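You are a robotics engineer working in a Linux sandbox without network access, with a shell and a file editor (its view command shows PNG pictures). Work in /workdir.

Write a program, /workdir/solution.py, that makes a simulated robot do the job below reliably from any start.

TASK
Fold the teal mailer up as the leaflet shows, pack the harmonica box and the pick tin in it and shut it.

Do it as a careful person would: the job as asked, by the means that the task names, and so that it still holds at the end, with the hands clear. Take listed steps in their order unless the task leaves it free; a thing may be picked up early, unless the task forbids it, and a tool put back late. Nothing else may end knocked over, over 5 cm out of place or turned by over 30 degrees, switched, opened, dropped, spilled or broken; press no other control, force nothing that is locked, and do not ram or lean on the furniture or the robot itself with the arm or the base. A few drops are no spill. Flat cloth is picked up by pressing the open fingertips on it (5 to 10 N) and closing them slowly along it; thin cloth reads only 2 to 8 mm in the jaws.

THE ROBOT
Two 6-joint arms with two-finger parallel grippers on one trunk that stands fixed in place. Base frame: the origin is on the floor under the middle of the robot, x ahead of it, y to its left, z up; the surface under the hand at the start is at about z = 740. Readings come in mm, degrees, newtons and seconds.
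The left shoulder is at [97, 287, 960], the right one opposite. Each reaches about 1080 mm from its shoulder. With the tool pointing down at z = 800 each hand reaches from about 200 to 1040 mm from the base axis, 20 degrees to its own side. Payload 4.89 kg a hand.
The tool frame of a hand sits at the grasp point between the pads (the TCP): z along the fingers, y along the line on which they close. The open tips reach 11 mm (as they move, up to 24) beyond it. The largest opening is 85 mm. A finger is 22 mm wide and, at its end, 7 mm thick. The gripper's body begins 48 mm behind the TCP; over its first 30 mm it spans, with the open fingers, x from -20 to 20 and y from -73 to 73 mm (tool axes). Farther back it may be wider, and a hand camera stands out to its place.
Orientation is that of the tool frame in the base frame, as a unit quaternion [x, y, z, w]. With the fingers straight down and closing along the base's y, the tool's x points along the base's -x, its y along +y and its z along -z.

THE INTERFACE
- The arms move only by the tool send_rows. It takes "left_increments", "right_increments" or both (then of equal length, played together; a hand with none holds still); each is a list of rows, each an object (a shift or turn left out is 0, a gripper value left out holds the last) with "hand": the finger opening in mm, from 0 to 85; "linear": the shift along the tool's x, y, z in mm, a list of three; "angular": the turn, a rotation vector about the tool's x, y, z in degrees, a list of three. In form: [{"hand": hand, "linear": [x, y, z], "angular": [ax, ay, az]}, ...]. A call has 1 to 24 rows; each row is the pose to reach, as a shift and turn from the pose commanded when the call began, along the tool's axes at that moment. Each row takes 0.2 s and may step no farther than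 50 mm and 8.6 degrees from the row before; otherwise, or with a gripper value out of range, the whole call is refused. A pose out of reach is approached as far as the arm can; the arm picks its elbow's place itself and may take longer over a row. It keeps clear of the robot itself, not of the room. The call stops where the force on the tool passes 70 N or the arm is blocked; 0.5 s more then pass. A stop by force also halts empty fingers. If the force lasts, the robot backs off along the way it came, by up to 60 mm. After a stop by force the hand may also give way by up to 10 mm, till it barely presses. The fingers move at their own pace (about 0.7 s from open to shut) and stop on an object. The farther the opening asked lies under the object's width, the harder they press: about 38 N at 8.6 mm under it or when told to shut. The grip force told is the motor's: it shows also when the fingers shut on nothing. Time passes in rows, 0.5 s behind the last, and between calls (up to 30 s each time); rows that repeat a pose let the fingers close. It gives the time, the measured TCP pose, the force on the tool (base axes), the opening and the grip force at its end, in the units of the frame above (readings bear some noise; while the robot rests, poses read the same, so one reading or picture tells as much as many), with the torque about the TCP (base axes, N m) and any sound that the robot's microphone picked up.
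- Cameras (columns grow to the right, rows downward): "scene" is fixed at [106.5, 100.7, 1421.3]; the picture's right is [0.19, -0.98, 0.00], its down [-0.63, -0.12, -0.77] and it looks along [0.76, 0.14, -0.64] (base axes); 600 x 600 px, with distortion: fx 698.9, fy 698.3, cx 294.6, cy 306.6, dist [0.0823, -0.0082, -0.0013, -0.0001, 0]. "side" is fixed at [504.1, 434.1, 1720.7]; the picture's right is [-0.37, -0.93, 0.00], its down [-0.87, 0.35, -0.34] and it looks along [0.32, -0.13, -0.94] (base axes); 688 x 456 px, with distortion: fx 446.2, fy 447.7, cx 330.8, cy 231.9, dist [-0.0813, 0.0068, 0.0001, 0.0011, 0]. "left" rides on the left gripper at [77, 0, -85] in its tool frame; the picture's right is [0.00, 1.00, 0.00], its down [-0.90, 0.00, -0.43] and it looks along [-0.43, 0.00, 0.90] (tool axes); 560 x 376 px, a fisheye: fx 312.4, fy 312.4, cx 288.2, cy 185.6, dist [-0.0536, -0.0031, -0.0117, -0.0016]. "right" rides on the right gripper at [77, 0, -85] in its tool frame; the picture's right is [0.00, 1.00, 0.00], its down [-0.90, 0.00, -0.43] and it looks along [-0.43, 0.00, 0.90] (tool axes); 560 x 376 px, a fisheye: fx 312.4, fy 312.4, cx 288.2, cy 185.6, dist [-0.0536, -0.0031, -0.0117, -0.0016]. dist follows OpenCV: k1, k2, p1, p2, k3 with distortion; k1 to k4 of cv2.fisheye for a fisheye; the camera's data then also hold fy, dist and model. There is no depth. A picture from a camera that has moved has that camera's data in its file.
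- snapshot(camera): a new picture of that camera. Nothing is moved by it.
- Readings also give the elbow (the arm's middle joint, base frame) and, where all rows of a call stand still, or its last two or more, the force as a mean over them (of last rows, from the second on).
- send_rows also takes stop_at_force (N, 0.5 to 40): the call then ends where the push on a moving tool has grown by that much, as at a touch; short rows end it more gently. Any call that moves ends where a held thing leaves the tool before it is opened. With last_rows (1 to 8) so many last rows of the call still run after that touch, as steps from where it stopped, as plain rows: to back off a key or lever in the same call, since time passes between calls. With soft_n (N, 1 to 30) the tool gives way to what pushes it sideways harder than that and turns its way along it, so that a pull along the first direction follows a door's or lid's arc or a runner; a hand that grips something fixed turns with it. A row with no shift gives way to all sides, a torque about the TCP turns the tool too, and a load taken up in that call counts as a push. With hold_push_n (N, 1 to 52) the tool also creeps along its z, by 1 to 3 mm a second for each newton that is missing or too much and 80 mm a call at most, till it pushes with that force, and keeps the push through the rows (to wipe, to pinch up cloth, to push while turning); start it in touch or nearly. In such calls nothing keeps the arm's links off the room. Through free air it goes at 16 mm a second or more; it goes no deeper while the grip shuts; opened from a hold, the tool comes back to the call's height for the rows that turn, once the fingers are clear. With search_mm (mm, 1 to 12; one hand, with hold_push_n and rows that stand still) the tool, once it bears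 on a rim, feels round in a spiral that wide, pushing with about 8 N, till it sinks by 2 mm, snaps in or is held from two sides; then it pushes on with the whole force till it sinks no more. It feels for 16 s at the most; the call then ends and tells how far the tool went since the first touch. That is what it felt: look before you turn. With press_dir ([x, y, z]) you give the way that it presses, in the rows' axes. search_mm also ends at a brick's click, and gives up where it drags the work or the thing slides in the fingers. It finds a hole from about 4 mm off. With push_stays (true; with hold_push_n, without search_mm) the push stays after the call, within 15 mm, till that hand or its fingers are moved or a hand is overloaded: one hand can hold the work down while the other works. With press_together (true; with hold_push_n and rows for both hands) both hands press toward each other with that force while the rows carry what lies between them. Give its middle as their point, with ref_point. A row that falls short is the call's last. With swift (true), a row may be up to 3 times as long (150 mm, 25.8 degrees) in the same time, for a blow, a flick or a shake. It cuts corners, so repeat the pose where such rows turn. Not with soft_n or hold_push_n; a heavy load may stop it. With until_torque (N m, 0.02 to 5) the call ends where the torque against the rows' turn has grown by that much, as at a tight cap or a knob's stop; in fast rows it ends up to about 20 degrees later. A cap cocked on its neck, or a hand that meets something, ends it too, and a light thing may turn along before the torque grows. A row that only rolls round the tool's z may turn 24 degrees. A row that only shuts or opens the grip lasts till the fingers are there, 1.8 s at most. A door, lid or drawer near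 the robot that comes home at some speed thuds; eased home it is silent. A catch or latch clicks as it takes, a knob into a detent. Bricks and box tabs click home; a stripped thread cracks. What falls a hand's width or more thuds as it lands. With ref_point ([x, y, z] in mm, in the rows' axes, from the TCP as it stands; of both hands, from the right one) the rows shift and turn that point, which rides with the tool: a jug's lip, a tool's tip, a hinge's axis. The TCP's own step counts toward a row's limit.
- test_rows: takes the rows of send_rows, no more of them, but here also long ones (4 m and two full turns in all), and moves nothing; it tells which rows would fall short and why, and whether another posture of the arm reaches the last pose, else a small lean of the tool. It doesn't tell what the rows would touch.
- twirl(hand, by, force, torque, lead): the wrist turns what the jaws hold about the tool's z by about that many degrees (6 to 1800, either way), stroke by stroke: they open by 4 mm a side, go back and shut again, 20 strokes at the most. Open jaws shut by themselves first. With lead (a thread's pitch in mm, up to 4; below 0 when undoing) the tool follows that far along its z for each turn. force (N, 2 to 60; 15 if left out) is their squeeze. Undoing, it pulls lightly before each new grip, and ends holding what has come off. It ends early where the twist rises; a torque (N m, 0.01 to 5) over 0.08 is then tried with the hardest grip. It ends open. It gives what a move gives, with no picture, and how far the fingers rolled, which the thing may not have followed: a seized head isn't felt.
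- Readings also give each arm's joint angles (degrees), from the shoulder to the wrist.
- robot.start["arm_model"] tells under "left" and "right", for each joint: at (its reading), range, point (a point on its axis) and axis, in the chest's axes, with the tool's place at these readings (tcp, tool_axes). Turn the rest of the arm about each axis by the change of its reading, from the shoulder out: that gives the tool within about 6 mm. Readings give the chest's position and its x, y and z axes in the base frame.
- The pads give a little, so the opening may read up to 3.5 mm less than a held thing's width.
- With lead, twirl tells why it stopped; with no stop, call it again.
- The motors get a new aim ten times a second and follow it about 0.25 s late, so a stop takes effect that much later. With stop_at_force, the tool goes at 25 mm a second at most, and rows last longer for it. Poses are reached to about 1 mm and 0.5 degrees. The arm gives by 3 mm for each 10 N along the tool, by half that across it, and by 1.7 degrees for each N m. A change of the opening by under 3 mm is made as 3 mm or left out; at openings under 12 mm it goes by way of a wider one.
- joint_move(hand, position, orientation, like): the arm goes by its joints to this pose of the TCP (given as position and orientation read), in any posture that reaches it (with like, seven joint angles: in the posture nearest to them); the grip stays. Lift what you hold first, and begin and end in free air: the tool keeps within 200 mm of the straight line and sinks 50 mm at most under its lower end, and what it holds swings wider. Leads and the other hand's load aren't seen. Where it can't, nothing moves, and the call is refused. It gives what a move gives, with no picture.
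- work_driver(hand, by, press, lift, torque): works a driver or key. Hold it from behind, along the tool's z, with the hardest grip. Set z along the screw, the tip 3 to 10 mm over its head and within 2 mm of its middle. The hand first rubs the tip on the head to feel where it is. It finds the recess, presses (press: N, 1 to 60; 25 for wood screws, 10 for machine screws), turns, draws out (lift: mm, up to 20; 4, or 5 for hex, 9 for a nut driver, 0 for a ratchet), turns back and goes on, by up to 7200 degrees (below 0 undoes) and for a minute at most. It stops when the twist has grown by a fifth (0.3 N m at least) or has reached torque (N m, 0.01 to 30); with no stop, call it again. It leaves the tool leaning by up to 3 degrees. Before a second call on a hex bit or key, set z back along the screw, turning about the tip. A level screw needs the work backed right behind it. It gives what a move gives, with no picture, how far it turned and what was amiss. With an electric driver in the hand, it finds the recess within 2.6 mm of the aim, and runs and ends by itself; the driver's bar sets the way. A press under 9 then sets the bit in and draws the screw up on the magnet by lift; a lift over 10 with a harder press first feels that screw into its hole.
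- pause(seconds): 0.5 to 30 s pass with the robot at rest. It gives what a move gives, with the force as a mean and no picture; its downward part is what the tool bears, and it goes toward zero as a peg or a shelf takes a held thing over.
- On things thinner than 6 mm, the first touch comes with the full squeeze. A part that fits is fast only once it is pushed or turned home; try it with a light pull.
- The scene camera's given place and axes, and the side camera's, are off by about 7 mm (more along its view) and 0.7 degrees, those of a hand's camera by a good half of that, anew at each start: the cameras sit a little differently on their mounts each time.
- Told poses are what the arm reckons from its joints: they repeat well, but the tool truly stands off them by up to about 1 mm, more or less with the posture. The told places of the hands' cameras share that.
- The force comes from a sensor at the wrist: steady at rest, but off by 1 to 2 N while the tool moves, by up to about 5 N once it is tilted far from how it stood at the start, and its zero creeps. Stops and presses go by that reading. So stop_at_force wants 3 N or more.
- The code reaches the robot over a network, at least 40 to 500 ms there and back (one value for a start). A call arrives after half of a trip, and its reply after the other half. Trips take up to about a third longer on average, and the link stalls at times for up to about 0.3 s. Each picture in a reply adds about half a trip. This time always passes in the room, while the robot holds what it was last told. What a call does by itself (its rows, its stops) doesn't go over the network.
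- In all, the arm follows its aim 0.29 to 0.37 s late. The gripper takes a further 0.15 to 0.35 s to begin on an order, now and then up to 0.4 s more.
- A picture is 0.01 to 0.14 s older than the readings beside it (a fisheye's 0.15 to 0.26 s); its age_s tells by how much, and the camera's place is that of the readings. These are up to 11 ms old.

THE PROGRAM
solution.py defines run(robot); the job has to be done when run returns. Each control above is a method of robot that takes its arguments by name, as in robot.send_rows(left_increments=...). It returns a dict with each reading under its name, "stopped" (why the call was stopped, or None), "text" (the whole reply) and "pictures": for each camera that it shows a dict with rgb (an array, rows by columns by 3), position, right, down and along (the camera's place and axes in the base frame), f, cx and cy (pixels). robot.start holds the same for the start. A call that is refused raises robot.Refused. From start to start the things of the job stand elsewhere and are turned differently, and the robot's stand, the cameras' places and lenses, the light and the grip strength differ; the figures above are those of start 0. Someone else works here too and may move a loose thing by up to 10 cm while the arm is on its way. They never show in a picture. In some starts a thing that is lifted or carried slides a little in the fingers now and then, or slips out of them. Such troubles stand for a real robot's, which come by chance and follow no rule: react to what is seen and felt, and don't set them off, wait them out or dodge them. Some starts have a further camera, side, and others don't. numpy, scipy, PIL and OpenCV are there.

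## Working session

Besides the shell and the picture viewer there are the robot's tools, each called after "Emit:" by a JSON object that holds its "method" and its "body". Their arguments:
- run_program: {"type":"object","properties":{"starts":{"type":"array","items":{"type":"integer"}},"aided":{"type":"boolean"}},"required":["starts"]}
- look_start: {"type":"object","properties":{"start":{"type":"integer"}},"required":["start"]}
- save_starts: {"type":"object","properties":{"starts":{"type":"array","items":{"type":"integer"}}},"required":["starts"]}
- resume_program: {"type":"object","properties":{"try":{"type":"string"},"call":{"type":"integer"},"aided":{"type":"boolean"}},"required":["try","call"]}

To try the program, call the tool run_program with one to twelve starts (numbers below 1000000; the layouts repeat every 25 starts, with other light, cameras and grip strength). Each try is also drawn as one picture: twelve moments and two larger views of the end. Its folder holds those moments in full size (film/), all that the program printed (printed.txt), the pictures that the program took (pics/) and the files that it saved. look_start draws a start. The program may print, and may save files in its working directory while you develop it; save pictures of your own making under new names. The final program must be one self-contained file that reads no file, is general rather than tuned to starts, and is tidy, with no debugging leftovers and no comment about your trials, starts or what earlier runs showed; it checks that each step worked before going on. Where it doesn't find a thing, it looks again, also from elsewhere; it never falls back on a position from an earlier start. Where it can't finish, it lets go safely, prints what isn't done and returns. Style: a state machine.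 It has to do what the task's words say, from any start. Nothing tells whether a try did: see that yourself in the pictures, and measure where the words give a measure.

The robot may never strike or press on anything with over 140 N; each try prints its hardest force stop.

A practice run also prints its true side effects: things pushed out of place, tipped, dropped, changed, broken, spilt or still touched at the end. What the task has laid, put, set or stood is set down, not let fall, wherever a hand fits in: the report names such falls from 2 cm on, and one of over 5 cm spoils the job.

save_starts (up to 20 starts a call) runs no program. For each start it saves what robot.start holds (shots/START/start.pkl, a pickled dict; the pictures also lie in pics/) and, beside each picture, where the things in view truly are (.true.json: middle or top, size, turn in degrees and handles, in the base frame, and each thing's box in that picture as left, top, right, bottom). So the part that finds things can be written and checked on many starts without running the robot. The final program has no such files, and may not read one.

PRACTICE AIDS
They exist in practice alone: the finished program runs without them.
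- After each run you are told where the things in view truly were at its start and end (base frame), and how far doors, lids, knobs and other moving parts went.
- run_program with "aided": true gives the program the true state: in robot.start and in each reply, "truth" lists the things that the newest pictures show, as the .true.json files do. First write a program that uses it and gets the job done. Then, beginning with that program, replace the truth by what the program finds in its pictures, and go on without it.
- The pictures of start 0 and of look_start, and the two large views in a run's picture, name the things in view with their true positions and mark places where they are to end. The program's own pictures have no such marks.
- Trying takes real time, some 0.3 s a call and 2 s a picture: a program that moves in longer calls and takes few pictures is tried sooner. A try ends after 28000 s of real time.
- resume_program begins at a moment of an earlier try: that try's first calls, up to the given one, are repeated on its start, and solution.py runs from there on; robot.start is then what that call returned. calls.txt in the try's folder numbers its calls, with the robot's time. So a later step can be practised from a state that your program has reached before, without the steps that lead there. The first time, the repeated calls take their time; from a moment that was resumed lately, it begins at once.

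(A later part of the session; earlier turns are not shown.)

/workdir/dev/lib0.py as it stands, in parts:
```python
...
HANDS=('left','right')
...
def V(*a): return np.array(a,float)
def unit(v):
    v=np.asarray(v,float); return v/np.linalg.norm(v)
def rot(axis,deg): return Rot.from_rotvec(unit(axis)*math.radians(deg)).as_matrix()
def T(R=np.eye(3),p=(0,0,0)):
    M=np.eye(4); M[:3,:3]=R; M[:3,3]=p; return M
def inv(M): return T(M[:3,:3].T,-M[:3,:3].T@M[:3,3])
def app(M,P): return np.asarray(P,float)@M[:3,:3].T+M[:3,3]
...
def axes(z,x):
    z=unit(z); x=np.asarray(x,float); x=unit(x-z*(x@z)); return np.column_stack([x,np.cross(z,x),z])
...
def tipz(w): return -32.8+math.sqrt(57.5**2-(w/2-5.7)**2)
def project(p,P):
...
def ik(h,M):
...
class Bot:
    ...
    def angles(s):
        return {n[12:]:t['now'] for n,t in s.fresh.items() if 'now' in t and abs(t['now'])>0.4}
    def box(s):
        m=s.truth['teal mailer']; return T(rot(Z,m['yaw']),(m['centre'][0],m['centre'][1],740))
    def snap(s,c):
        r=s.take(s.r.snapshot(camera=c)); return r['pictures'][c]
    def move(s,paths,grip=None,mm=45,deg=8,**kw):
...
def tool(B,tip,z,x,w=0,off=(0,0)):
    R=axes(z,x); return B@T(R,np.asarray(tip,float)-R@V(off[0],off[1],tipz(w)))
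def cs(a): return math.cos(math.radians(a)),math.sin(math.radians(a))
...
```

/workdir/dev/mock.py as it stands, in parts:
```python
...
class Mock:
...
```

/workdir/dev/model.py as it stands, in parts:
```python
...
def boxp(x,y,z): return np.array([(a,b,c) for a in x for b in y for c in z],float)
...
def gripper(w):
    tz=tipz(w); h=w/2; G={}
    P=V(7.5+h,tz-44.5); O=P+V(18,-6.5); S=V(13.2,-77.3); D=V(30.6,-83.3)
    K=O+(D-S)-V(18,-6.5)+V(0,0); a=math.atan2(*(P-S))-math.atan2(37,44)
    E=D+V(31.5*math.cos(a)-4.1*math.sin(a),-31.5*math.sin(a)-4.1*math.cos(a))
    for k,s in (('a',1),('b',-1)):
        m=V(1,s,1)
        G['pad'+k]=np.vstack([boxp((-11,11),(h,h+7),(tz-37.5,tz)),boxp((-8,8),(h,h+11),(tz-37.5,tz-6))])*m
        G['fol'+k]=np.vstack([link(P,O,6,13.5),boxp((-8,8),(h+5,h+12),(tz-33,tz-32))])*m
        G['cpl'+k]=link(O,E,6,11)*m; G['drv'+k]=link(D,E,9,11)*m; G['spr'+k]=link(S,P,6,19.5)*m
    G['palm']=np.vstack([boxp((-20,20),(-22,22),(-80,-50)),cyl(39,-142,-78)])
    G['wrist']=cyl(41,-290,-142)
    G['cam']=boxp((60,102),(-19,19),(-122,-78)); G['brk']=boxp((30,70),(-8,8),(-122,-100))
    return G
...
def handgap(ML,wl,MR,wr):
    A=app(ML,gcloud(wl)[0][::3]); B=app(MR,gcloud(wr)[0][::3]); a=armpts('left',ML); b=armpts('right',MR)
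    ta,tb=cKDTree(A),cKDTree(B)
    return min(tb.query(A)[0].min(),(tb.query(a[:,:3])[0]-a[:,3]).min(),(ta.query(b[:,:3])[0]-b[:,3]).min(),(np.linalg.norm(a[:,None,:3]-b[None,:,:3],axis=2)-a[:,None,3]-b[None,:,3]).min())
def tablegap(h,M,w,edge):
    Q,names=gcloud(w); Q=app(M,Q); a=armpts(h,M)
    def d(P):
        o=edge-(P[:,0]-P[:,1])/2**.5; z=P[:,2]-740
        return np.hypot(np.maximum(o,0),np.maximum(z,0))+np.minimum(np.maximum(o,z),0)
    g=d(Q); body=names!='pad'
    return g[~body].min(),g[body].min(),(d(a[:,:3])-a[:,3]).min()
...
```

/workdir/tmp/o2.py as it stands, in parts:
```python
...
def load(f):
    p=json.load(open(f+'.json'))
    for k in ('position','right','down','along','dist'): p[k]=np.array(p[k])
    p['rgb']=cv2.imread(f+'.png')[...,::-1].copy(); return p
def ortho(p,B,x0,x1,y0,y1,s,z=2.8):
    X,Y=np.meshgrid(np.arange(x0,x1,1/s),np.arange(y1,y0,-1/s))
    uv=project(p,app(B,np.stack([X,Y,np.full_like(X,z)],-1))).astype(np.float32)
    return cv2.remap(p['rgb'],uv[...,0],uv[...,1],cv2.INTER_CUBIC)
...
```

View /workdir/start0/pics/000_scene.png

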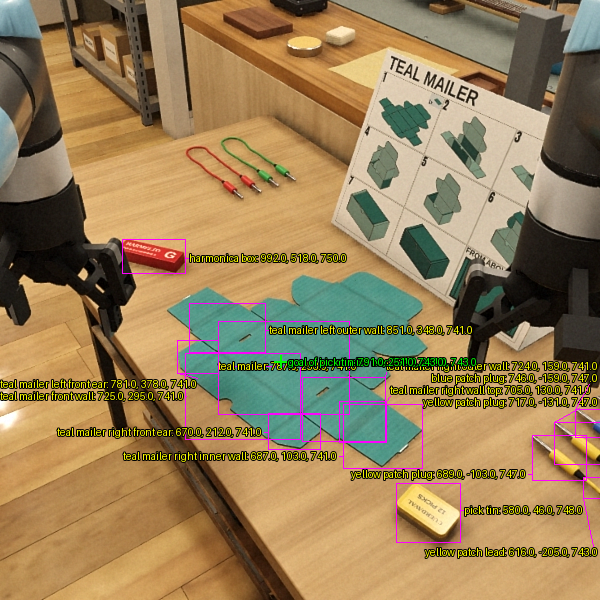

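```bash
cd /workdir && ls runs/008_start13/pics runs/003_start0/pics | head -100; cat dev/e4.py; cat shots/0/pics/000_scene.true.json | head -c 3500
```

```text
runs/003_start0/pics:
000_left.json
000_left.png
000_right.json
000_right.png
000_scene.json
000_scene.png
000_side.json
000_side.png
003_left.json
003_left.png
006_left.json
006_left.png
008_left.json
008_left.png
010_left.json
010_left.png
013_left.json
013_left.png
015_left.json
015_left.png

runs/008_start13/pics:
000_left.json
000_left.png
000_right.json
000_right.png
000_scene.json
000_scene.png
000_side.json
000_side.png
002_left.json
002_left.png
004_left.json
004_left.png
007_left.json
007_left.png
009_left.json
009_left.png
012_left.json
012_left.png
014_left.json
014_left.png
017_left.json
017_left.png
020_left.json
020_left.png
def run(robot):
    b=Bot(robot); B=b.box(); t0=time.time()
    var={574:'B',528:'A',497:'D'}.get(round(robot.start['left_position'][0]),'C'); print('variant',var)
    def say(tag): print(tag,'F',B[:3,:3].T@b.last['left_force'],b.angles())
    def H(x,y,z): return tool(B,(x,y,z),(-1,0,-1),(0,1,0),off=(0,7))
    def lift(c,u,R0,hold,pre,upto,cam):
        L=lambda r,z: poke(B,c+r*u+z*Z,-Z,cam,-u)
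        b.move({'left':[L(R0+6,80),L(R0+6,6),L(R0+6,-1.5),L(R0+6,-1.5)],'right':[H(*hold,100),H(*hold,8),H(*hold,-12),H(*hold,-12)]},{'left':0,'right':0})
        R=R0-pre
        b.move({'left':[L(R0+2,-1.5),L(R0,-1.5),L(R,-1.5),L(R,-1.5)]+[L(R*cs(a)[0],-1.5+R*cs(a)[1]) for a in (2,5,9,14,20,20,20)]}); say('20')
        b.move({'left':[L(R*cs(a)[0],-1.5+R*cs(a)[1]) for a in list(range(26,upto,7))+[upto]*3]}); say(upto)
        return L
    def P(c,u,a,r,cam,tilt=30):
        co,si=cs(a); rad=co*u+si*Z; n=-si*u+co*Z
        return poke(B,c+1.5*Z+r*rad-1.5*n,-Z*cs(tilt)[0]-u*cs(tilt)[1],cam,n)
    if var=='A':
        c=V(25,-45.5,0); u=V(0,-1,0); L=lift(c,u,60.2,(25,-15),6,60,(-1,0,0))
        p=lambda a,r=50:P(c,u,a,r,u)
        b.move({'left':[L(50,70),L(90,60),p(15,80)],'right':[H(25,-15,10),H(25,34,10),H(25,34,-10)]}); say('free')
        b.move({'left':[p(15,56),p(25,54)]+[p(a) for a in (35,50,70,90,105,120,120,120)]}); say('120')
        back=[p(a) for a in (100,80,60,40)]+[p(40,70)]
        b.move({'left':back}); say('free')
        b.move({'left':[p(a) for a in (40,60,80,100,120)]}); b.take(robot.pause(seconds=6)); say('120 held')
        b.move({'left':back}); say('free')
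        b.move({'left':[p(a) for a in (40,60,80,100,120,135,150,150,150)]}); say('150')
        b.move({'left':[p(125)]+back}); say('free')
        b.move({'left':[p(a) for a in (40,60,80,100,120,135,150,160,170,177,177,177)]}); say('177')
        b.move({'left':[p(150),p(125)]+back}); say('free')
    if var=='C':
        c=V(-80,-72,0); u=V(-1,0,0); L=lift(c,u,39,(0,-72),5,70,(0,-1,0))
        p=lambda a,r=31:P(c,u,a,r,(0,-1,0),20)
        b.move({'left':[L(30,50),L(60,40),p(20,60)]}); say('free')
        b.move({'left':[p(20,36)]+[p(a) for a in (35,50,70,90,105,120,120,120)]}); say('120')
        back=[p(a) for a in (100,80,60,40)]+[p(40,50)]
        b.move({'left':back}); say('free')
        b.move({'left':[p(a) for a in (40,60,80,100,120,135,150,150,150)]}); say('150')
        b.move({'left':[p(125)]+back}); say('free')
        b.move({'left':[p(a) for a in (40,60,80,100,120,135,150,160,170,180,180,180)]}); say('180')
        b.move({'left':[p(150),p(125)]+back}); say('free')
    if var=='B':
        c=V(-83,25,0); u=V(-1,0,0); L=lift(c,u,126,(20,15),3,50,(0,-1,0))
        b.move({'left':[L(100,110),L(140,100)]}); say('free'); b.snap('side')
    if var=='D':
        R=axes((0,0,-1),(-1,0,0)); Rd=rot((0,1,0),15)@R
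        for k in ((90,-40),(150,20),(90,130),(30,200),(-100,100)):
            c=app(B,(k[0],k[1],0))
            b.move({'left':[T(Rd,c+V(0,0,150)-Rd@V(77,0,-85)+V(0,0,0))]},{'left':85}); b.snap('left')
        Lp=T(R,(600,330,1000)); 
        cam=app(Lp,(77,0,-85)); f=cam+230*(Lp[:3,:3]@V(-0.2,0,0.98))
        Rr=axes((0,1,0),(0,0,-1))
        b.move({'left':[Lp],'right':[T(Rr,f+V(0,50,0))]},{'right':0}); b.snap('left'); print(b.last['right_position'],b.last['right_orientation'])
        b.move({'right':[T(Rr,f+V(0,50,0))]*4},{'right':85}); b.snap('left')
        b.move({'right':[T(axes((0,1,0),(-1,0,0)),f+V(0,50,0))]},{'right':0}); b.snap('left'); print(b.last['right_position'],b.last['right_orientation'])
    print(time.time()-t0)
{"time_s": 0.0, "things": [{"name": "teal mailer", "centre": [787.0, 253.0, 741.0], "size": [166.0, 91.0, 3.0], "yaw": -124.0, "tilt": 0, "foot_top_z": [740.0, 743.0], "box": [218, 321, 349, 414]}, {"name": "harmonica box", "centre": [992.0, 518.0, 750.0], "size": [108.0, 33.0, 21.0], "yaw": -100.0, "tilt": 0, "foot_top_z": [740.0, 761.0], "box": [122, 239, 185, 273]}, {"name": "teal mailer inside", "top": [791.0, 251.0, 743.0], "size": [122.0, 64.0], "yaw": -124.0}, {"name": "pick tin", "centre": [580.0, 46.0, 748.0], "size": [61.0, 39.0, 17.0], "yaw": 59.0, "tilt": 0, "foot_top_z": [740.0, 757.0], "box": [396, 483, 460, 542]}, {"name": "yellow patch plug", "centre": [689.0, -103.0, 747.0], "size": [14.0, 14.0, 75.0], "yaw": -43.0, "tilt": 90, "foot_top_z": [740.0, 754.0], "box": [532, 435, 586, 480]}, {"name": "teal mailer front wall", "centre": [725.0, 295.0, 741.0], "moves": "turns", "axis": [0.56, 0.83, 0.0], "pivot": [750.0, 279.0, 741.0], "now": 0.0, "shut_open": [90.0, 0.0], "box": [185, 353, 300, 439]}, {"name": "teal mailer right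 inner wall", "centre": [687.0, 103.0, 741.0], "handles": [[675.0, 84.0, 741.0]], "moves": "turns", "axis": [-0.83, 0.56, 0.0], "pivot": [704.0, 128.0, 741.0], "now": -0.0, "shut_open": [90.0, 0.0], "box": [343, 404, 422, 468]}, {"name": "teal mailer left front ear", "centre": [781.0, 378.0, 741.0], "handles": [[792.0, 387.0, 741.0]], "moves": "turns", "axis": [0.83, -0.56, 0.0], "pivot": [768.0, 362.0, 741.0], "now": -0.0, "shut_open": [90.0, 0.0], "box": [177, 340, 218, 373]}, {"name": "yellow patch plug", "centre": [717.0, -131.0, 747.0], "size": [14.0, 14.0, 75.0], "yaw": -43.0, "tilt": 90, "foot_top_z": [740.0, 754.0], "box": [554, 422, 604, 464]}, {"name": "yellow patch lead", "centre": [616.0, -205.0, 743.0], "corners": [[556.0, -242.0, 742.0], [579.0, -268.0, 742.0], [692.0, -156.0, 747.0], [664.0, -128.0, 747.0]], "top_z": 747.0, "box": [583, 477, 604, 498]}, {"name": "teal mailer right front ear", "centre": [670.0, 212.0, 741.0], "handles": [[666.0, 198.0, 741.0]], "moves": "turns", "axis": [-0.83, 0.56, 0.0], "pivot": [679.0, 230.0, 741.0], "now": -0.0, "shut_open": [90.0, 0.0], "box": [268, 413, 320, 449]}, {"name": "teal mailer right wall top", "centre": [705.0, 130.0, 741.0], "moves": "turns", "axis": [-0.83, 0.56, 0.0], "pivot": [707.0, 133.0, 741.0], "now": -0.0, "shut_open": [90.0, 0.0], "box": [339, 401, 386, 442]}, {"name": "blue patch plug", "centre": [746.0, -159.0, 747.0], "size": [14.0, 14.0, 75.0], "yaw": -43.0, "tilt": 90, "foot_top_z": [740.0, 754.0], "box": [575, 409, 603, 437]}, {"name": "teal mailer right outer wall", "centre": [724.0, 159.0, 741.0], "moves": "turns", "axis": [-0.83, 0.56, 0.0], "pivot": [741.0, 184.0, 741.0], "now": -0.0, "shut_open": [90.0, 0.0], "box": [302, 377, 385, 441]}, {"name": "teal mailer left outer wall", "centre":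 [851.0, 348.0, 741.0], "moves": "turns", "axis": [0.83, -0.56, 0.0], "pivot": [834.0, 323.0, 741.0], "now": -0.0, "shut_open": [90.0, 0.0], "box": [189, 303, 265, 352]}, {"name": "blue patch lead", "centre": [673.0, -261.0, 743.0], "corners": [[611.0, -303.0, 742.0], [635.0, -320.0, 742.0], [749.0, -213.0, 747.0], [721.0, -185.0, 747.0]], "top_z": 747.0}]}
```

View /workdir/tmp/a.png

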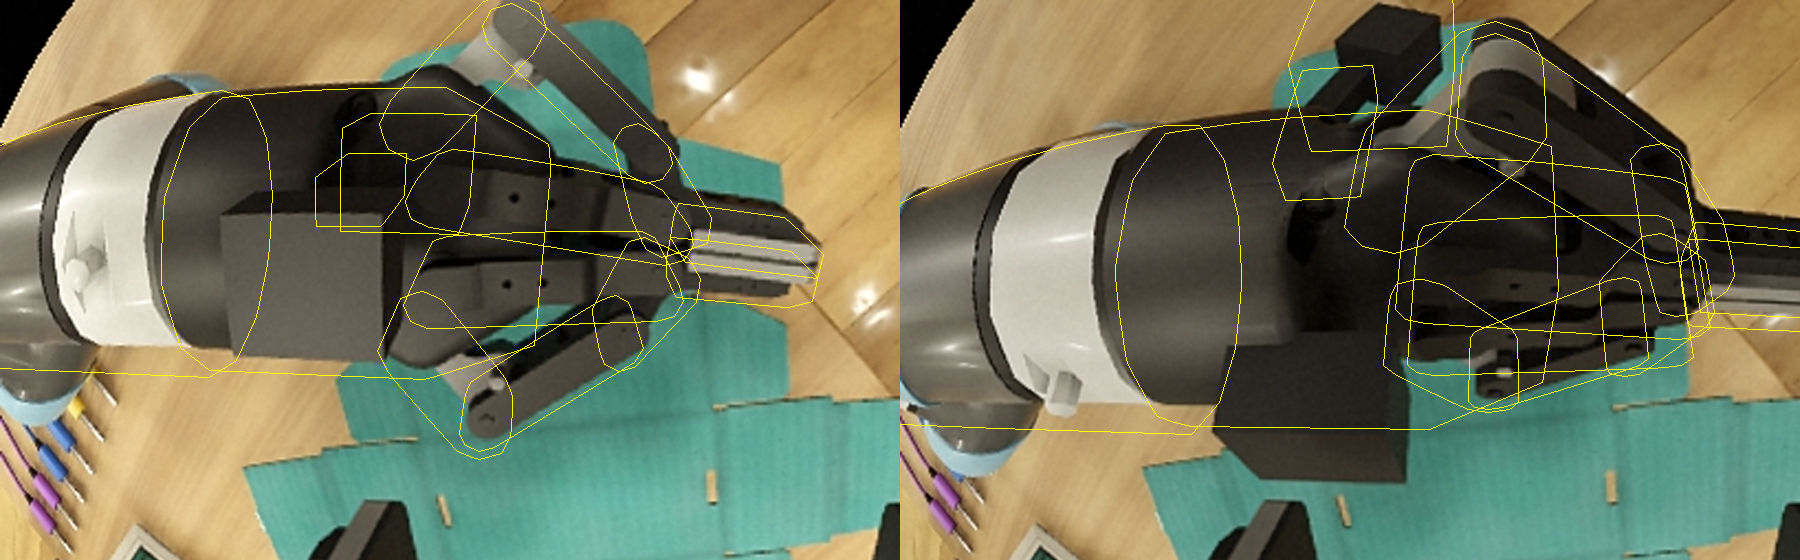

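```bash
cd /workdir/dev && cat > ../tmp/fitblk.py <<'E'
import sys; sys.path[:0]=['/workdir/dev','/workdir/tmp']
from lib0 import *; from o2 import load
from scipy.optimize import least_squares
import glob
fs=sorted(glob.glob('/workdir/runs/008_start13/pics/*_left.png'))[6:9]
P=load(fs[0][:-4]); M=T(Rot.from_quat([-0.467, 0.595, 0.461, 0.463]).as_matrix(),[572.8, 336.8, 878.4])
P2=load(fs[2][:-4]); M2=T(Rot.from_quat([-0.278, 0.672, 0.625, 0.283]).as_matrix(),[573.5, 365.3, 899.4])
print(M[:3,:3],M2[:3,:3])
a=np.array([(222,213),(381,212),(382,358),(234,355)])/2.2
b=np.array([(1260-900,478),(1405-900,482)])/2.2
def res(p,s):
    x,y0,y1,z0,z1=p
    Q=np.array([(x,y0,z0),(x,y0,z1),(x,y1,z1),(x,y1,z0)])
    return np.r_[(project(P,app(M,Q))-a).ravel(),(project(P2,app(M2,Q[[3,2]]))-b).ravel()]
for s in (1,-1):
    r=least_squares(res,[-60,-20*s,20*s,-135,-90],args=(s,)); print(r.x,r.fun)
E
python3 ../tmp/fitblk.py; grep -n . /workdir/runs/008_start13/printed.txt | head -20
```

```text
[[-0.1 -1.   0.1]
 [-0.1  0.1  1. ]
 [-1.   0.1 -0.1]] [[-0.7 -0.7  0. ]
 [-0.   0.1  1. ]
 [-0.7  0.7 -0.1]]
[ -49.2   19.1  -12.5 -117.7  -82.7] [-0.1  0.2  0.  -0.2  0.3  0.6  0.4 -0.6 -0.3  0.2 -0.4 -0.1]
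[ -49.2   19.1  -12.5 -117.7  -82.7] [-0.1  0.2  0.  -0.2  0.3  0.6  0.4 -0.6 -0.3  0.2 -0.4 -0.1]
1:variant D
2:stopped: stopped in row 15 (right hand): the arm was blocked (forearm on someth []
3:[572.8, 336.8, 878.4] [-0.467, 0.595, 0.461, 0.463]
4:stopped: stopped in row 3 (right hand): the arm was blocked (forearm on somethi []
5:stopped: stopped in row 7 (right hand): the arm was blocked (forearm on somethi []
6:[573.5, 365.3, 899.4] [-0.278, 0.672, 0.625, 0.283]
7:88.61449193954468
```

```bash
cd /workdir/dev && python3 - <<'E'
s=open('model.py').read()
s=s.replace("G['cam']=boxp((60,102),(-19,19),(-122,-78)); G['brk']=boxp((30,70),(-8,8),(-122,-100))",
 "G['cam']=boxp((62,98),(-15,15),(-114,-78)); G['brk']=boxp((30,70),(-8,8),(-122,-98)); G['blk']=boxp((-50,-30),(-19,19),(-118,-82))")
open('model.py','w').write(s)
E
cd /workdir && cat > tmp/edge.py <<'E'
import sys,glob,json,os; sys.path[:0]=['/workdir/dev','/workdir/tmp']
from lib0 import *; from o2 import load,ortho
ims=[]
B=T(rot(Z,-135),(0,0,740))
for n in range(0,8):
    th={}
    for f in glob.glob(f'shots/{n}/pics/*.true.json'):
        for t in json.load(open(f))['things']: th.setdefault(t['name'],[]).append(t)
    def uv(c): return round((c[0]+c[1])/2**.5),round((c[0]-c[1])/2**.5)
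    print(n,{k:sorted({uv(t['centre']) for t in v}) for k,v in th.items() if ('plug' in k or 'leaflet' in k) and 'centre' in v[0]})
    for c in ('scene','left'):
        im=ortho(load(f'shots/{n}/pics/000_{c}'),B,-1300,-100,100,800,.4,0)
        if 'yellow patch plug' in th:
            e=min(uv(t['centre'])[1] for t in th['yellow patch plug'])-347
            cv2.line(im,(0,int((800-e)*.4)),(480,int((800-e)*.4)),(255,0,0),1)
        ims.append(im)
cv2.imwrite('tmp/a.png',np.vstack([np.hstack(ims[i:i+4]) for i in range(0,16,4)])[...,::-1])
E
python3 tmp/edge.py
```

```text
0 {'yellow patch plug': [(414, 560), (414, 600)], 'blue patch plug': [(415, 640)]}
1 {'yellow patch plug': [(464, 560), (465, 600)], 'blue patch plug': [(465, 640), (465, 680)]}
2 {'yellow patch plug': [(414, 511), (414, 550)], 'blue patch plug': [(414, 590), (415, 630)], 'purple patch plug': [(414, 670)]}
3 {'yellow patch plug': [(414, 511), (414, 550)], 'blue patch plug': [(414, 590), (415, 630)]}
4 {'yellow patch plug': [(414, 511), (414, 550)], 'blue patch plug': [(414, 590), (415, 630)], 'purple patch plug': [(414, 670), (414, 710)]}
5 {'yellow patch plug': [(414, 511), (414, 550)], 'blue patch plug': [(414, 590), (415, 630)], 'purple patch plug': [(414, 670), (414, 710)]}
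6 {'yellow patch plug': [(414, 560), (414, 600)], 'blue patch plug': [(414, 680), (415, 640)]}
7 {'yellow patch plug': [(414, 560), (414, 600)], 'blue patch plug': [(415, 640)]}
```

View /workdir/tmp/a.png

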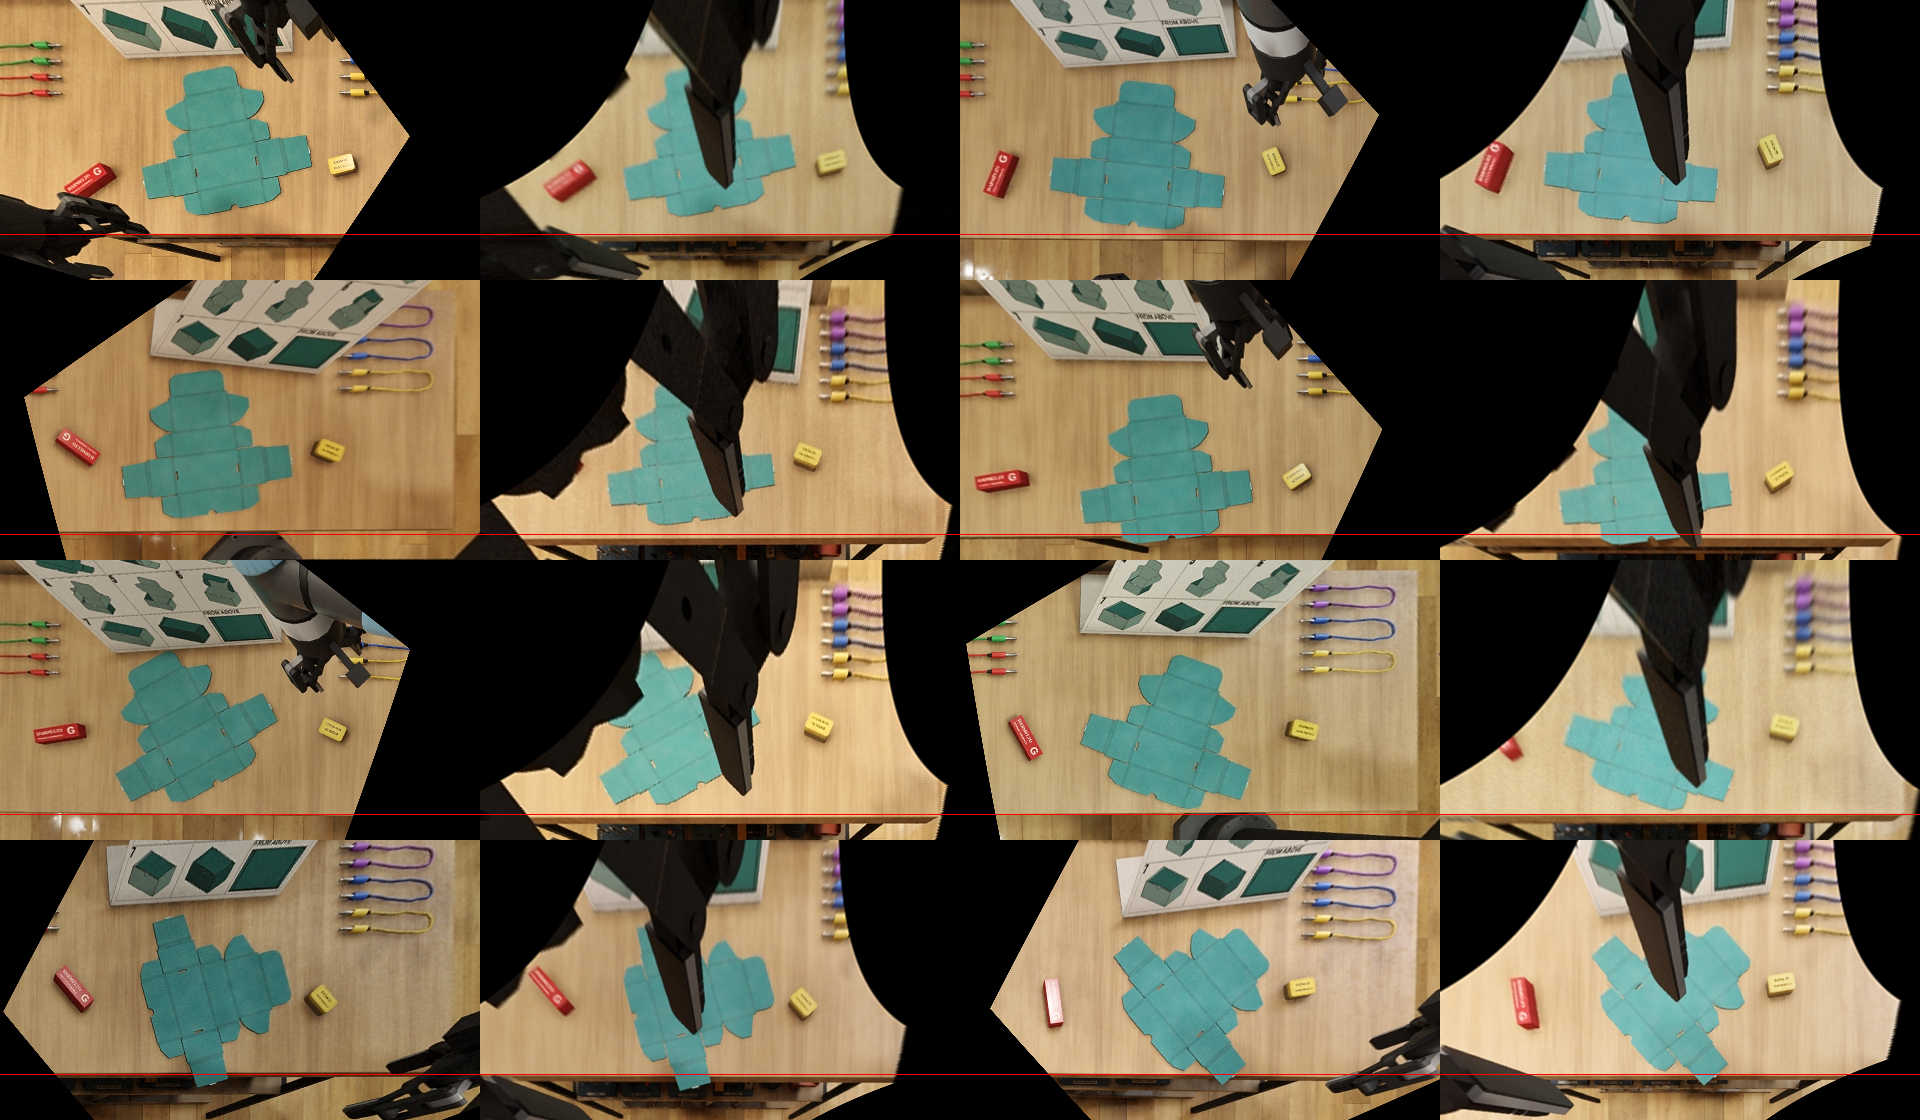

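```bash
cd /workdir/dev && cat >> lib0.py <<'E'
X=V(1,0,0); Y=V(0,1,0)
TB=T(rot(Z,-135),(0,0,740))
def about(c,axis,deg):
    R=rot(axis,deg); c=np.asarray(c,float); return T(R,c-R@c)
def shift(*p): return T(np.eye(3),p)
def steps(a,b,d):
    return np.linspace(a,b,max(1,math.ceil(abs(b-a)/d))+1)[1:]
def yaw(M): return math.degrees(math.atan2(M[1,0],M[0,0]))
def wrap(a): return (a+180)%360-180
def down(p,a,w=0): return tool(np.eye(4),p,-Z,rot(Z,a)@X,w)
def touch(p,R,n,w=0):
    l=R.T@unit(n); k=np.clip(l*8,-1,1)
    return T(R,np.asarray(p,float)-R@V(11*k[0],(7+w/2)*k[1],tipz(w)))
def FR(a): return about((0,-45.5,1.5),-X,a)
def BK(a): return about((0,45.5,1.5),X,a)
LOG=[]
def log(*a):
    open('log.txt','a').write(' '.join(str(x) for x in a)+'\n')
def short(b):
    return ' '.join('%s=%.0f'%(''.join(w[0] for w in k.split())+('2' if 'top' in k else ''),v) for k,v in sorted(b.angles().items()))
def say(b,tag,B=None,out=False):
    m=b.truth['teal mailer']; B=b.box() if B is None else B; R=B[:3,:3].T
    t='%s t=%.0f box%s y%.1f t%s FL%s FR%s w%.1f/%.1f %s'%(tag,b.last['clock'],app(inv(B),m['centre']),wrap(m['yaw']-yaw(B)),m['tilt'],R@b.last['left_force'],R@b.last['right_force'],b.last['left_opening'],b.last['right_opening'],short(b))
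    log(t)
    if out: print(t)
def prepare(b,D=60,U=520):
    edge=round(min((t['centre'][0]-t['centre'][1])/2**.5 for t in b.r.start['truth'] if t['name']=='yellow patch plug')-347)
    b.edge=edge
    tin=b.truth['pick tin']; a=wrap(tin['yaw']-200); a=200+(a+90)%180-90
    c=V(*tin['centre'][:2],743); park=app(TB,(-250,edge+235,3))
    G=lambda p,a,z:down(p+z*Z,a,39)
    B=b.box(); goal=TB@shift(-U,edge+D,0); turn=wrap(yaw(goal)-yaw(B))
    P=lambda B,z:B@down((0,50,3+z),yaw(rot(Z,180+turn/2)@goal[:3,:3].T),85)
    b.move({'right':[G(c,a,70),G(c,a,0),G(c,a,0)],'left':[P(B,150)]},{'right':70,'left':85})
    b.move({'right':[G(c,a,0)]*2},{'right':33})
    b.move({'right':[G(c,a,30),G(park,225,30),G(park,225,5),G(park,225,0),G(park,225,0)]})
    b.move({'right':[G(park,225,0)]},{'right':60})
    b.move({'right':[G(park,225,160)],'left':[P(B,10)]})
    def at(p,a): return T(rot(Z,a),app(TB,(p[0],edge+p[1],0)))@shift(0,-50,0)
    mid=(-U-60,D+40)
    b.move({'left':[P(B,0),P(B,-6),P(B,-6)]}); say(b,'press')
    b.move({'left':[P(at(mid,yaw(B)),-6),P(at(mid,yaw(goal)),-6),P(goal,-6),P(goal,-6),P(goal,60)]},mm=25,deg=6); say(b,'dragged',goal,True)
E
cat > x1.py <<'E'
NAME={1:'right',-1:'left'}
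def hold(B,s,a,out=0,x=35,lean=25):
    co,si=cs(lean)
    return B@FR(a)@tool(np.eye(4),(s*x+s*si*out,-78-co*out,1.5),(-s*si,co,0),s*X,3)
def leanR(s,a): return axes((-s*cs(a)[1],0,-cs(a)[0]),-Y)
def side(b,B,s,psi=60,top=95):
    W,H=NAME[s],NAME[-s]; h=lambda a:hold(B,-s,a); R=leanR(s,60)
    def ear(F,e,a,r=30,hh=24):
        co,si=cs(a); n=F[:3,:3]@V(-s*si,0,co)
        return B@touch(app(F,(s*(80+r*co+1.5*si),e*(45.5+hh),1.5+r*si-1.5*co)),R,n)
    out=lambda M,d:M@shift(0,0,-d)
    F=FR(top)
    b.move({W:[out(ear(F,-1,-25),90),ear(F,-1,-25)]},{W:0})
    b.move({W:[ear(F,-1,a) for a in (0,20,40,60,80,100,115,115)]}); say(b,'front ear',B,True)
    b.move({W:[out(ear(F,-1,115),80)]}); say(b,'off',B)
    F=BK(b.truth['teal mailer back wall']['now'] or 50)
    b.move({W:[out(ear(F,1,-30),70),ear(F,1,-30)]}); say(b,'behind',B)
    b.move({W:[ear(F,1,a) for a in (0,20,40,60,80,100,115,115)]}); say(b,'back ear',B,True)
    R=leanR(s,60)
    def flap(a,r,lean,y=-20):
        co,si=cs(a)
        return B@touch((s*(83.1+r*co+1.5*si),y,1.5+r*si-1.5*co),leanR(s,lean),(-s*si,0,co))
    low=lambda x,z=1.5:B@touch((s*x,-22,z),R,-Z)
    b.move({W:[out(ear(F,1,115),80),low(225,60),low(225)],H:[h(psi),shift(0,0,30)@h(psi)]}); say(b,'lifted',B,True)
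    b.move({W:[low(200),flap(12,117,60)]}); say(b,'under',B)
    b.move({W:[flap(20,116,60),flap(30,114,60)],H:[h(psi)]}); say(b,'30',B)
    b.move({W:[flap(a,l,n,-20+(a-30)/3) for a,l,n in ((40,112,57),(50,110,54),(60,108,50),(70,105,45),(80,100,40),(92,98,35),(92,98,35))]}); say(b,'side up',B,True)
    b.snap('scene')
    b.move({H:[h(90),h(90)]}); say(b,'wall up',B,True)
    def roll(a,r,lean,w):
        co,si=cs(a); n=V(-s*co,0,-si)
        return B@touch(V(s*80,0,65)+r*V(-s*si,0,co)-1.5*n,leanR(s,lean),n,w)
    b.move({W:[roll(15,38,30,0),roll(30,38,25,0),roll(45,38,20,0),roll(60,38,15,0),roll(60,38,15,0)]}); say(b,'roll60',B,True)
    b.move({W:[roll(60,38,15,0)]},{W:30}); say(b,'open30',B)
    def low2(x,z,w,lean=0): return B@tool(np.eye(4),(s*x,0,z),leanR(s,lean)[:,2],-Y,w,off=(0,-s*w/2))
    b.move({W:[low2(45,80,30,8),low2(45,72,30),low2(45,72,30)]}); say(b,'flat',B)
    b.move({W:[low2(45,70,55),low2(45,70,55)]},{W:55}); say(b,'open55',B)
    b.move({W:[low2(44,60,55),low2(44,50,55),low2(46,40,55),low2(50,32,55),low2(53,26,55),low2(53,26,55)]}); say(b,'down',B,True)
    for w in (45,35,25,15,6):
        b.move({W:[low2(79.7-w/2-max(0,w-20)*.1,22,w)]},{W:w}); say(b,'pinch%d'%w,B); log(b.last['text'][:300])
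    say(b,'pinched',B,True); b.snap('scene')
    b.move({W:[low2(79.7-20,22,40)]},{W:40}); say(b,'opened',B,True)
    b.move({W:[low2(79.7-20,90,40),low2(120,150,40,20)]}); say(b,'away',B,True)
def run(robot):
    b=Bot(robot); prepare(b); B=b.box()
    var={574:'A',528:'B'}.get(round(robot.start['left_position'][0]),'C'); print('variant',var)
    h=lambda a,out=0:hold(B,-1,a,out)
    Rp=axes((-.6,-.8,-1),(0,0,-1)); press=lambda z:B@touch((40,88,3+z),Rp,-Z)
    b.move({'left':[shift(0,0,150)@h(45,30),shift(0,0,40)@h(0,60),h(0,55)],'right':[press(100),press(10)]},{'left':30,'right':0}); b.snap('left')
    b.move({'left':[h(0),h(0)]}); say(b,'at wall',B)
    b.move({'left':[h(0)]},{'left':0}); say(b,'pinched',B,True)
    b.move({'right':[press(0),press(-6),press(-6)]}); say(b,'pressed',B)
    A=lambda a:B@BK(-a)@inv(B)@h(0)
    top=110
    b.move({'left':[A(a) for a in steps(0,45,6)]+[A(45)]}); say(b,'45',B)
    b.move({'left':[A(a) for a in steps(45,top,6)]+[A(top)]}); say(b,'back',B,True); b.snap('scene')
    b.move({'left':[A(a) for a in steps(top,58,8)]}); say(b,'58',B)
    b.move({'right':[press(0)@shift(0,0,-15),shift(*(B[:3,:3]@V(130,0,30)))@press(0),shift(*(B[:3,:3]@V(200,-20,150)))@press(0)]}); say(b,'R off',B)
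    b.move({'left':[A(a) for a in steps(58,0,8)]+[A(0)]}); say(b,'down',B,True)
    if var=='B':
        for top in (95,120,140):
            b.move({'left':[h(a) for a in steps(0 if top==95 else 60,top,7)]+[h(top)]}); say(b,'front',B,True)
            b.move({'left':[h(a) for a in steps(top,top*.55,7)]+[h(top*.55)]}); say(b,'front back',B,True)
        return
    b.move({'left':[h(a) for a in steps(0,95,7)]+[h(95)]}); say(b,'front',B,True)
    side(b,B,1)
    b.move({'right':[hold(B,1,90,60),hold(B,1,90),hold(B,1,90)]},{'right':25})
    b.move({'right':[hold(B,1,90)]},{'right':0}); say(b,'R holds',B,True)
    b.move({'left':[h(90)]},{'left':25})
    b.move({'left':[h(90,80)],'right':[hold(B,1,95)]})
    side(b,B,-1)
    b.move({'right':[hold(B,1,90)]},{'right':60}); b.move({'right':[hold(B,1,90,80)]}); say(b,'free',B,True); b.snap('scene')
E
cat > chk.py <<'E'
import sys,os,pickle,json,glob
from model import *
import mock
src=open('lib0.py').read()+open(sys.argv[1]).read(); open('../solution.py','w').write(src)
os.chdir('../tmp'); g={}; exec(src,g); m=mock.Mock(int(sys.argv[2]))
bots=[]; tags=[]
def say(b,tag,B=None,out=False):
    if tag=='dragged':
        t=b.truth['teal mailer']
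        for t in m.start['truth']:
            if t['name']=='teal mailer': t['centre']=list(B[:3,3]); t['yaw']=yaw(B)
        b.truth.setdefault('teal mailer back wall',{'now':0})
    bots[:]=[b]; tags.append((tag,len(m.log)))
g['say']=say; g['log']=lambda *a:None
g['run'](m); b=bots[0]; print('clock',m.st['clock'],'calls',m.calls)
i0=0; last=None
for tag,i1 in tags:
    if i1==i0: continue
    L=m.log[i0:i1]; hg=min(handgap(P['left'],w['left'],P['right'],w['right']) for P,w in L[::2]+L[-1:])
    tg={h:np.array([tablegap(h,P[h],w[h],b.edge) for P,w in L]).min(0) for h in HANDS}
    q={h:np.array([ik(h,P[h])[0] for P,w in m.log[max(0,i0-1):i1]]) for h in HANDS}
    print('%-10s hands %4.0f table L%s R%s'%(tag,hg,tg['left'].round(),tg['right'].round()),*[q[h][-1].round().astype(int) for h in HANDS],*[round(np.abs(np.diff(q[h],axis=0)).max()) for h in HANDS])
    i0=i1
pickle.dump((m.log,tags,b.box()),open('log.pkl','wb'))
E
python3 chk.py x1.py 0
```

```text
variant A
IK? left [ -24.7    2.4  128.   115.2   41.6 -177. ] 457.31785984708034
IK? left [-24.   26.1 136.2 148.4  31.2 179.6] 510.9487713089813
IK? left [ -22.8   24.6  135.3  147.8   33.2 -177.2] 505.045978430697
IK? left [-26.   34.2 137.2 154.4  31.9 176. ] 517.1869570628951
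clock 130.99999999999991 calls 68
press      hands  137 table L[ -3.  29. 108.] R[  2.  34. 126.] [  5  56  67 122  90  10] [ 18   9 113 123  90 -27] 9 7
dragged    hands  201 table L[ -3.  29. 108.] R[167. 199. 160.] [ 15  30 105 134  90   9] [ 18   9 113 123  90 -27] 6 0
at wall    hands  166 table L[ 14.  44. 127.] R[13. 24. 96.] [-33  50 124  84  13  90] [ 18  47  98 155  46 -76] 351 3
pinched    hands  167 table L[ 13.  44. 127.] R[13. 24. 96.] [-33  50 124  84  13  90] [ 18  47  98 155  46 -76] 0 0
pressed    hands  166 table L[ 13.  44. 127.] R[-3.  8. 80.] [-33  50 124  84  13  90] [ 18  48  98 156  46 -76] 0 1
45         hands  153 table L[ 15.  44. 128.] R[-3.  8. 80.] [ -18   20  131  144   40 -168] [ 18  48  98 156  46 -76] 353 0
back       hands   75 table L[ 89. 109. 183.] R[-3.  8. 80.] [  10   45   63   78   80 -123] [ 18  48  98 156  46 -76] 9 0
58         hands   83 table L[ 99. 122. 196.] R[-3.  8. 80.] [ -11   18  122  134   51 -156] [ 18  48  98 156  46 -76] 11 0
R off      hands  145 table L[ 99. 122. 196.] R[14. 25. 97.] [ -11   18  122  134   51 -156] [  9   9 129 139  45 -89] 0 8
down       hands  273 table L[ 13.  44. 127.] R[153. 164. 160.] [-33  50 124  84  13  90] [  9   9 129 139  45 -89] 350 0
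front      hands  274 table L[ 14.  44. 127.] R[153. 164. 160.] [  -1   30  104  113   76 -137] [  9   9 129 139  45 -89] 353 0
front ear  hands   98 table L[ 29.  58. 142.] R[ 10.   4. -22.] [  -1   30  104  113   76 -137] [ 37  57 116 232  83  86] 0 13
off        hands  131 table L[ 29.  58. 142.] R[30. 24. -1.] [  -1   30  104  113   76 -137] [ 36  50 129 238  82  85] 0 7
behind     hands  173 table L[ 29.  58. 142.] R[ -3.  -9. -33.] [  -1   30  104  113   76 -137] [ 25  58 122 238  73  80] 0 6
back ear   hands  109 table L[ 29.  58. 142.] R[  6.   0. -24.] [  -1   30  104  113   76 -137] [ 33  55 117 231  80  84] 0 3
lifted     hands  123 table L[ 23.  52. 136.] R[  1.  -5. -31.] [ -15   21  127  138   53 -160] [ 37  60 136 257  83  86] 7 6
under      hands  226 table L[ 53.  80. 163.] R[  1.  -5. -31.] [ -15   21  127  138   53 -160] [ 37  57 135 252  83  86] 0 5
30         hands  211 table L[ 23.  52. 136.] R[27. 21. -5.] [ -15   25  128  143   53 -160] [ 37  51 135 245  83  86] 5 4
side up    hands  133 table L[ 23.  52. 136.] R[61. 59. 44.] [ -15   25  128  143   53 -160] [ 38  31 115 181  86  84] 0 12
wall up    hands  120 table L[ 23.  53. 136.] R[ 91. 115. 160.] [  -3   29  108  118   73 -140] [ 38  31 115 181  86  84] 7 0
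roll60     hands   61 table L[ 29.  60. 143.] R[ 82. 111. 160.] [  -3   29  108  118   73 -140] [ 39  35  95 145  88  84] 0 10
open30     hands   61 table L[ 29.  60. 143.] R[ 78. 108. 160.] [  -3   29  108  118   73 -140] [ 39  35  95 145  88  84] 0 0
flat       hands   16 table L[ 29.  60. 143.] R[ 72. 104. 160.] [  -3   29  108  118   73 -140] [ 40  44  76 119  90  85] 0 14
open55     hands   13 table L[ 29.  60. 143.] R[ 70. 102. 160.] [  -3   29  108  118   73 -140] [ 40  45  73 118  90  85] 0 3
down       hands    6 table L[ 29.  60. 143.] R[ 26.  58. 146.] [  -3   29  108  118   73 -140] [ 40  48  76 124  90  85] 0 1
pinch45    hands   17 table L[ 29.  60. 143.] R[ 22.  54. 144.] [  -3   29  108  118   73 -140] [ 40  47  78 125  90  85] 0 2
pinch35    hands   29 table L[ 29.  60. 143.] R[ 22.  54. 145.] [  -3   29  108  118   73 -140] [ 40  46  80 126  90  85] 0 2
pinch25    hands   39 table L[ 29.  60. 143.] R[ 22.  54. 146.] [  -3   29  108  118   73 -140] [ 40  44  82 127  90  85] 0 2
pinch15    hands   50 table L[ 29.  60. 143.] R[ 22.  54. 147.] [  -3   29  108  118   73 -140] [ 40  43  85 128  90  85] 0 2
pinch6     hands   56 table L[ 29.  60. 143.] R[ 22.  54. 147.] [  -3   29  108  118   73 -140] [ 39  42  87 129  90  84] 0 2
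opened     hands   24 table L[ 29.  60. 143.] R[ 22.  54. 145.] [  -3   29  108  118   73 -140] [ 40  46  79 125  90  85] 0 7
away       hands   21 table L[ 29.  60. 143.] R[ 56.  88. 160.] [  -3   29  108  118   73 -140] [ 38  23 105 147  88  84] 0 10
R holds    hands   50 table L[ 29.  60. 143.] R[ 29.  60. 143.] [  -3   29  108  118   73 -140] [ 43  42  99 166  89  -2] 0 7
front ear  hands   50 table L[10.  4. 58.] R[ 29.  58. 142.] [ -9  52  77  75  59 -70] [ 41  42 100 166  84  -2] 8 3
off        hands  131 table L[30. 24. 78.] R[ 29.  58. 142.] [-12  55  64  64  62 -72] [ 41  42 100 166  84  -2] 7 0
behind     hands  146 table L[-3. -9. 45.] R[ 29.  58. 142.] [ -5  65  53  65  56 -67] [ 41  42 100 166  84  -2] 11 0
back ear   hands  109 table L[ 6.  0. 54.] R[ 29.  58. 142.] [ -6  54  71  71  57 -68] [ 41  42 100 166  84  -2] 6 0
lifted     hands   29 table L[ 1. -5. 49.] R[ 23.  52. 136.] [-16  66  49  59  65 -74] [ 55  46  92 160 121  -3] 4 8
under      hands   33 table L[ 1. -5. 49.] R[ 53.  80. 160.] [-15  63  54  61  64 -74] [ 55  46  92 160 121  -3] 6 0
30         hands   37 table L[27. 21. 75.] R[ 23.  52. 136.] [-14  59  57  60  64 -74] [ 55  49  92 163 121  -3] 2 3
side up    hands   40 table L[ 61.  59. 115.] R[ 23.  52. 136.] [ -5  35  88  94  68 -55] [ 55  49  92 163 121  -3] 7 0
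wall up    hands  101 table L[ 91. 115. 190.] R[ 23.  53. 136.] [ -5  35  88  94  68 -55] [ 43  42  99 166  89  -2] 0 8
roll60     hands   62 table L[ 82. 111. 201.] R[ 29.  60. 143.] [  2  26 102 118  79 -44] [ 43  42  99 166  89  -2] 6 0
open30     hands   58 table L[ 78. 108. 202.] R[ 29.  60. 143.] [  2  26 102 118  79 -44] [ 43  42  99 166  89  -2] 0 0
flat       hands   17 table L[ 72. 104. 196.] R[ 29.  60. 143.] [ 10  24 110 134  90 -35] [ 43  42  99 166  89  -2] 8 0
open55     hands   12 table L[ 70. 102. 190.] R[ 29.  60. 143.] [ 11  24 111 135  90 -34] [ 43  42  99 166  89  -2] 1 0
down       hands    7 table L[ 26.  58. 146.] R[ 29.  60. 143.] [ 10  29 112 141  90 -35] [ 43  42  99 166  89  -2] 1 0
pinch45    hands   18 table L[ 22.  54. 144.] R[ 29.  60. 143.] [  9  29 112 141  90 -36] [ 43  42  99 166  89  -2] 1 0
pinch35    hands   28 table L[ 22.  54. 145.] R[ 29.  60. 143.] [  8  29 111 141  90 -37] [ 43  42  99 166  89  -2] 1 0
pinch25    hands   39 table L[ 22.  54. 146.] R[ 29.  60. 143.] [  8  30 110 140  90 -37] [ 43  42  99 166  89  -2] 1 0
pinch15    hands   48 table L[ 22.  54. 147.] R[ 29.  60. 143.] [  7  30 110 140  90 -38] [ 43  42  99 166  89  -2] 1 0
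pinch6     hands   56 table L[ 22.  54. 147.] R[ 29.  60. 143.] [  6  30 109 139  90 -39] [ 43  42  99 166  89  -2] 1 0
opened     hands   24 table L[ 22.  54. 145.] R[ 29.  60. 143.] [  9  29 111 141  90 -36] [ 43  42  99 166  89  -2] 3 0
away       hands   16 table L[ 56.  88. 179.] R[ 29.  60. 143.] [ -2  25  91 101  77 -49] [ 43  42  99 166  89  -2] 11 0
free       hands  112 table L[148. 176. 270.] R[ 34.  64. 143.] [ -2  25  91 101  77 -49] [ 43  31 104 160  89  -2] 0 5
```

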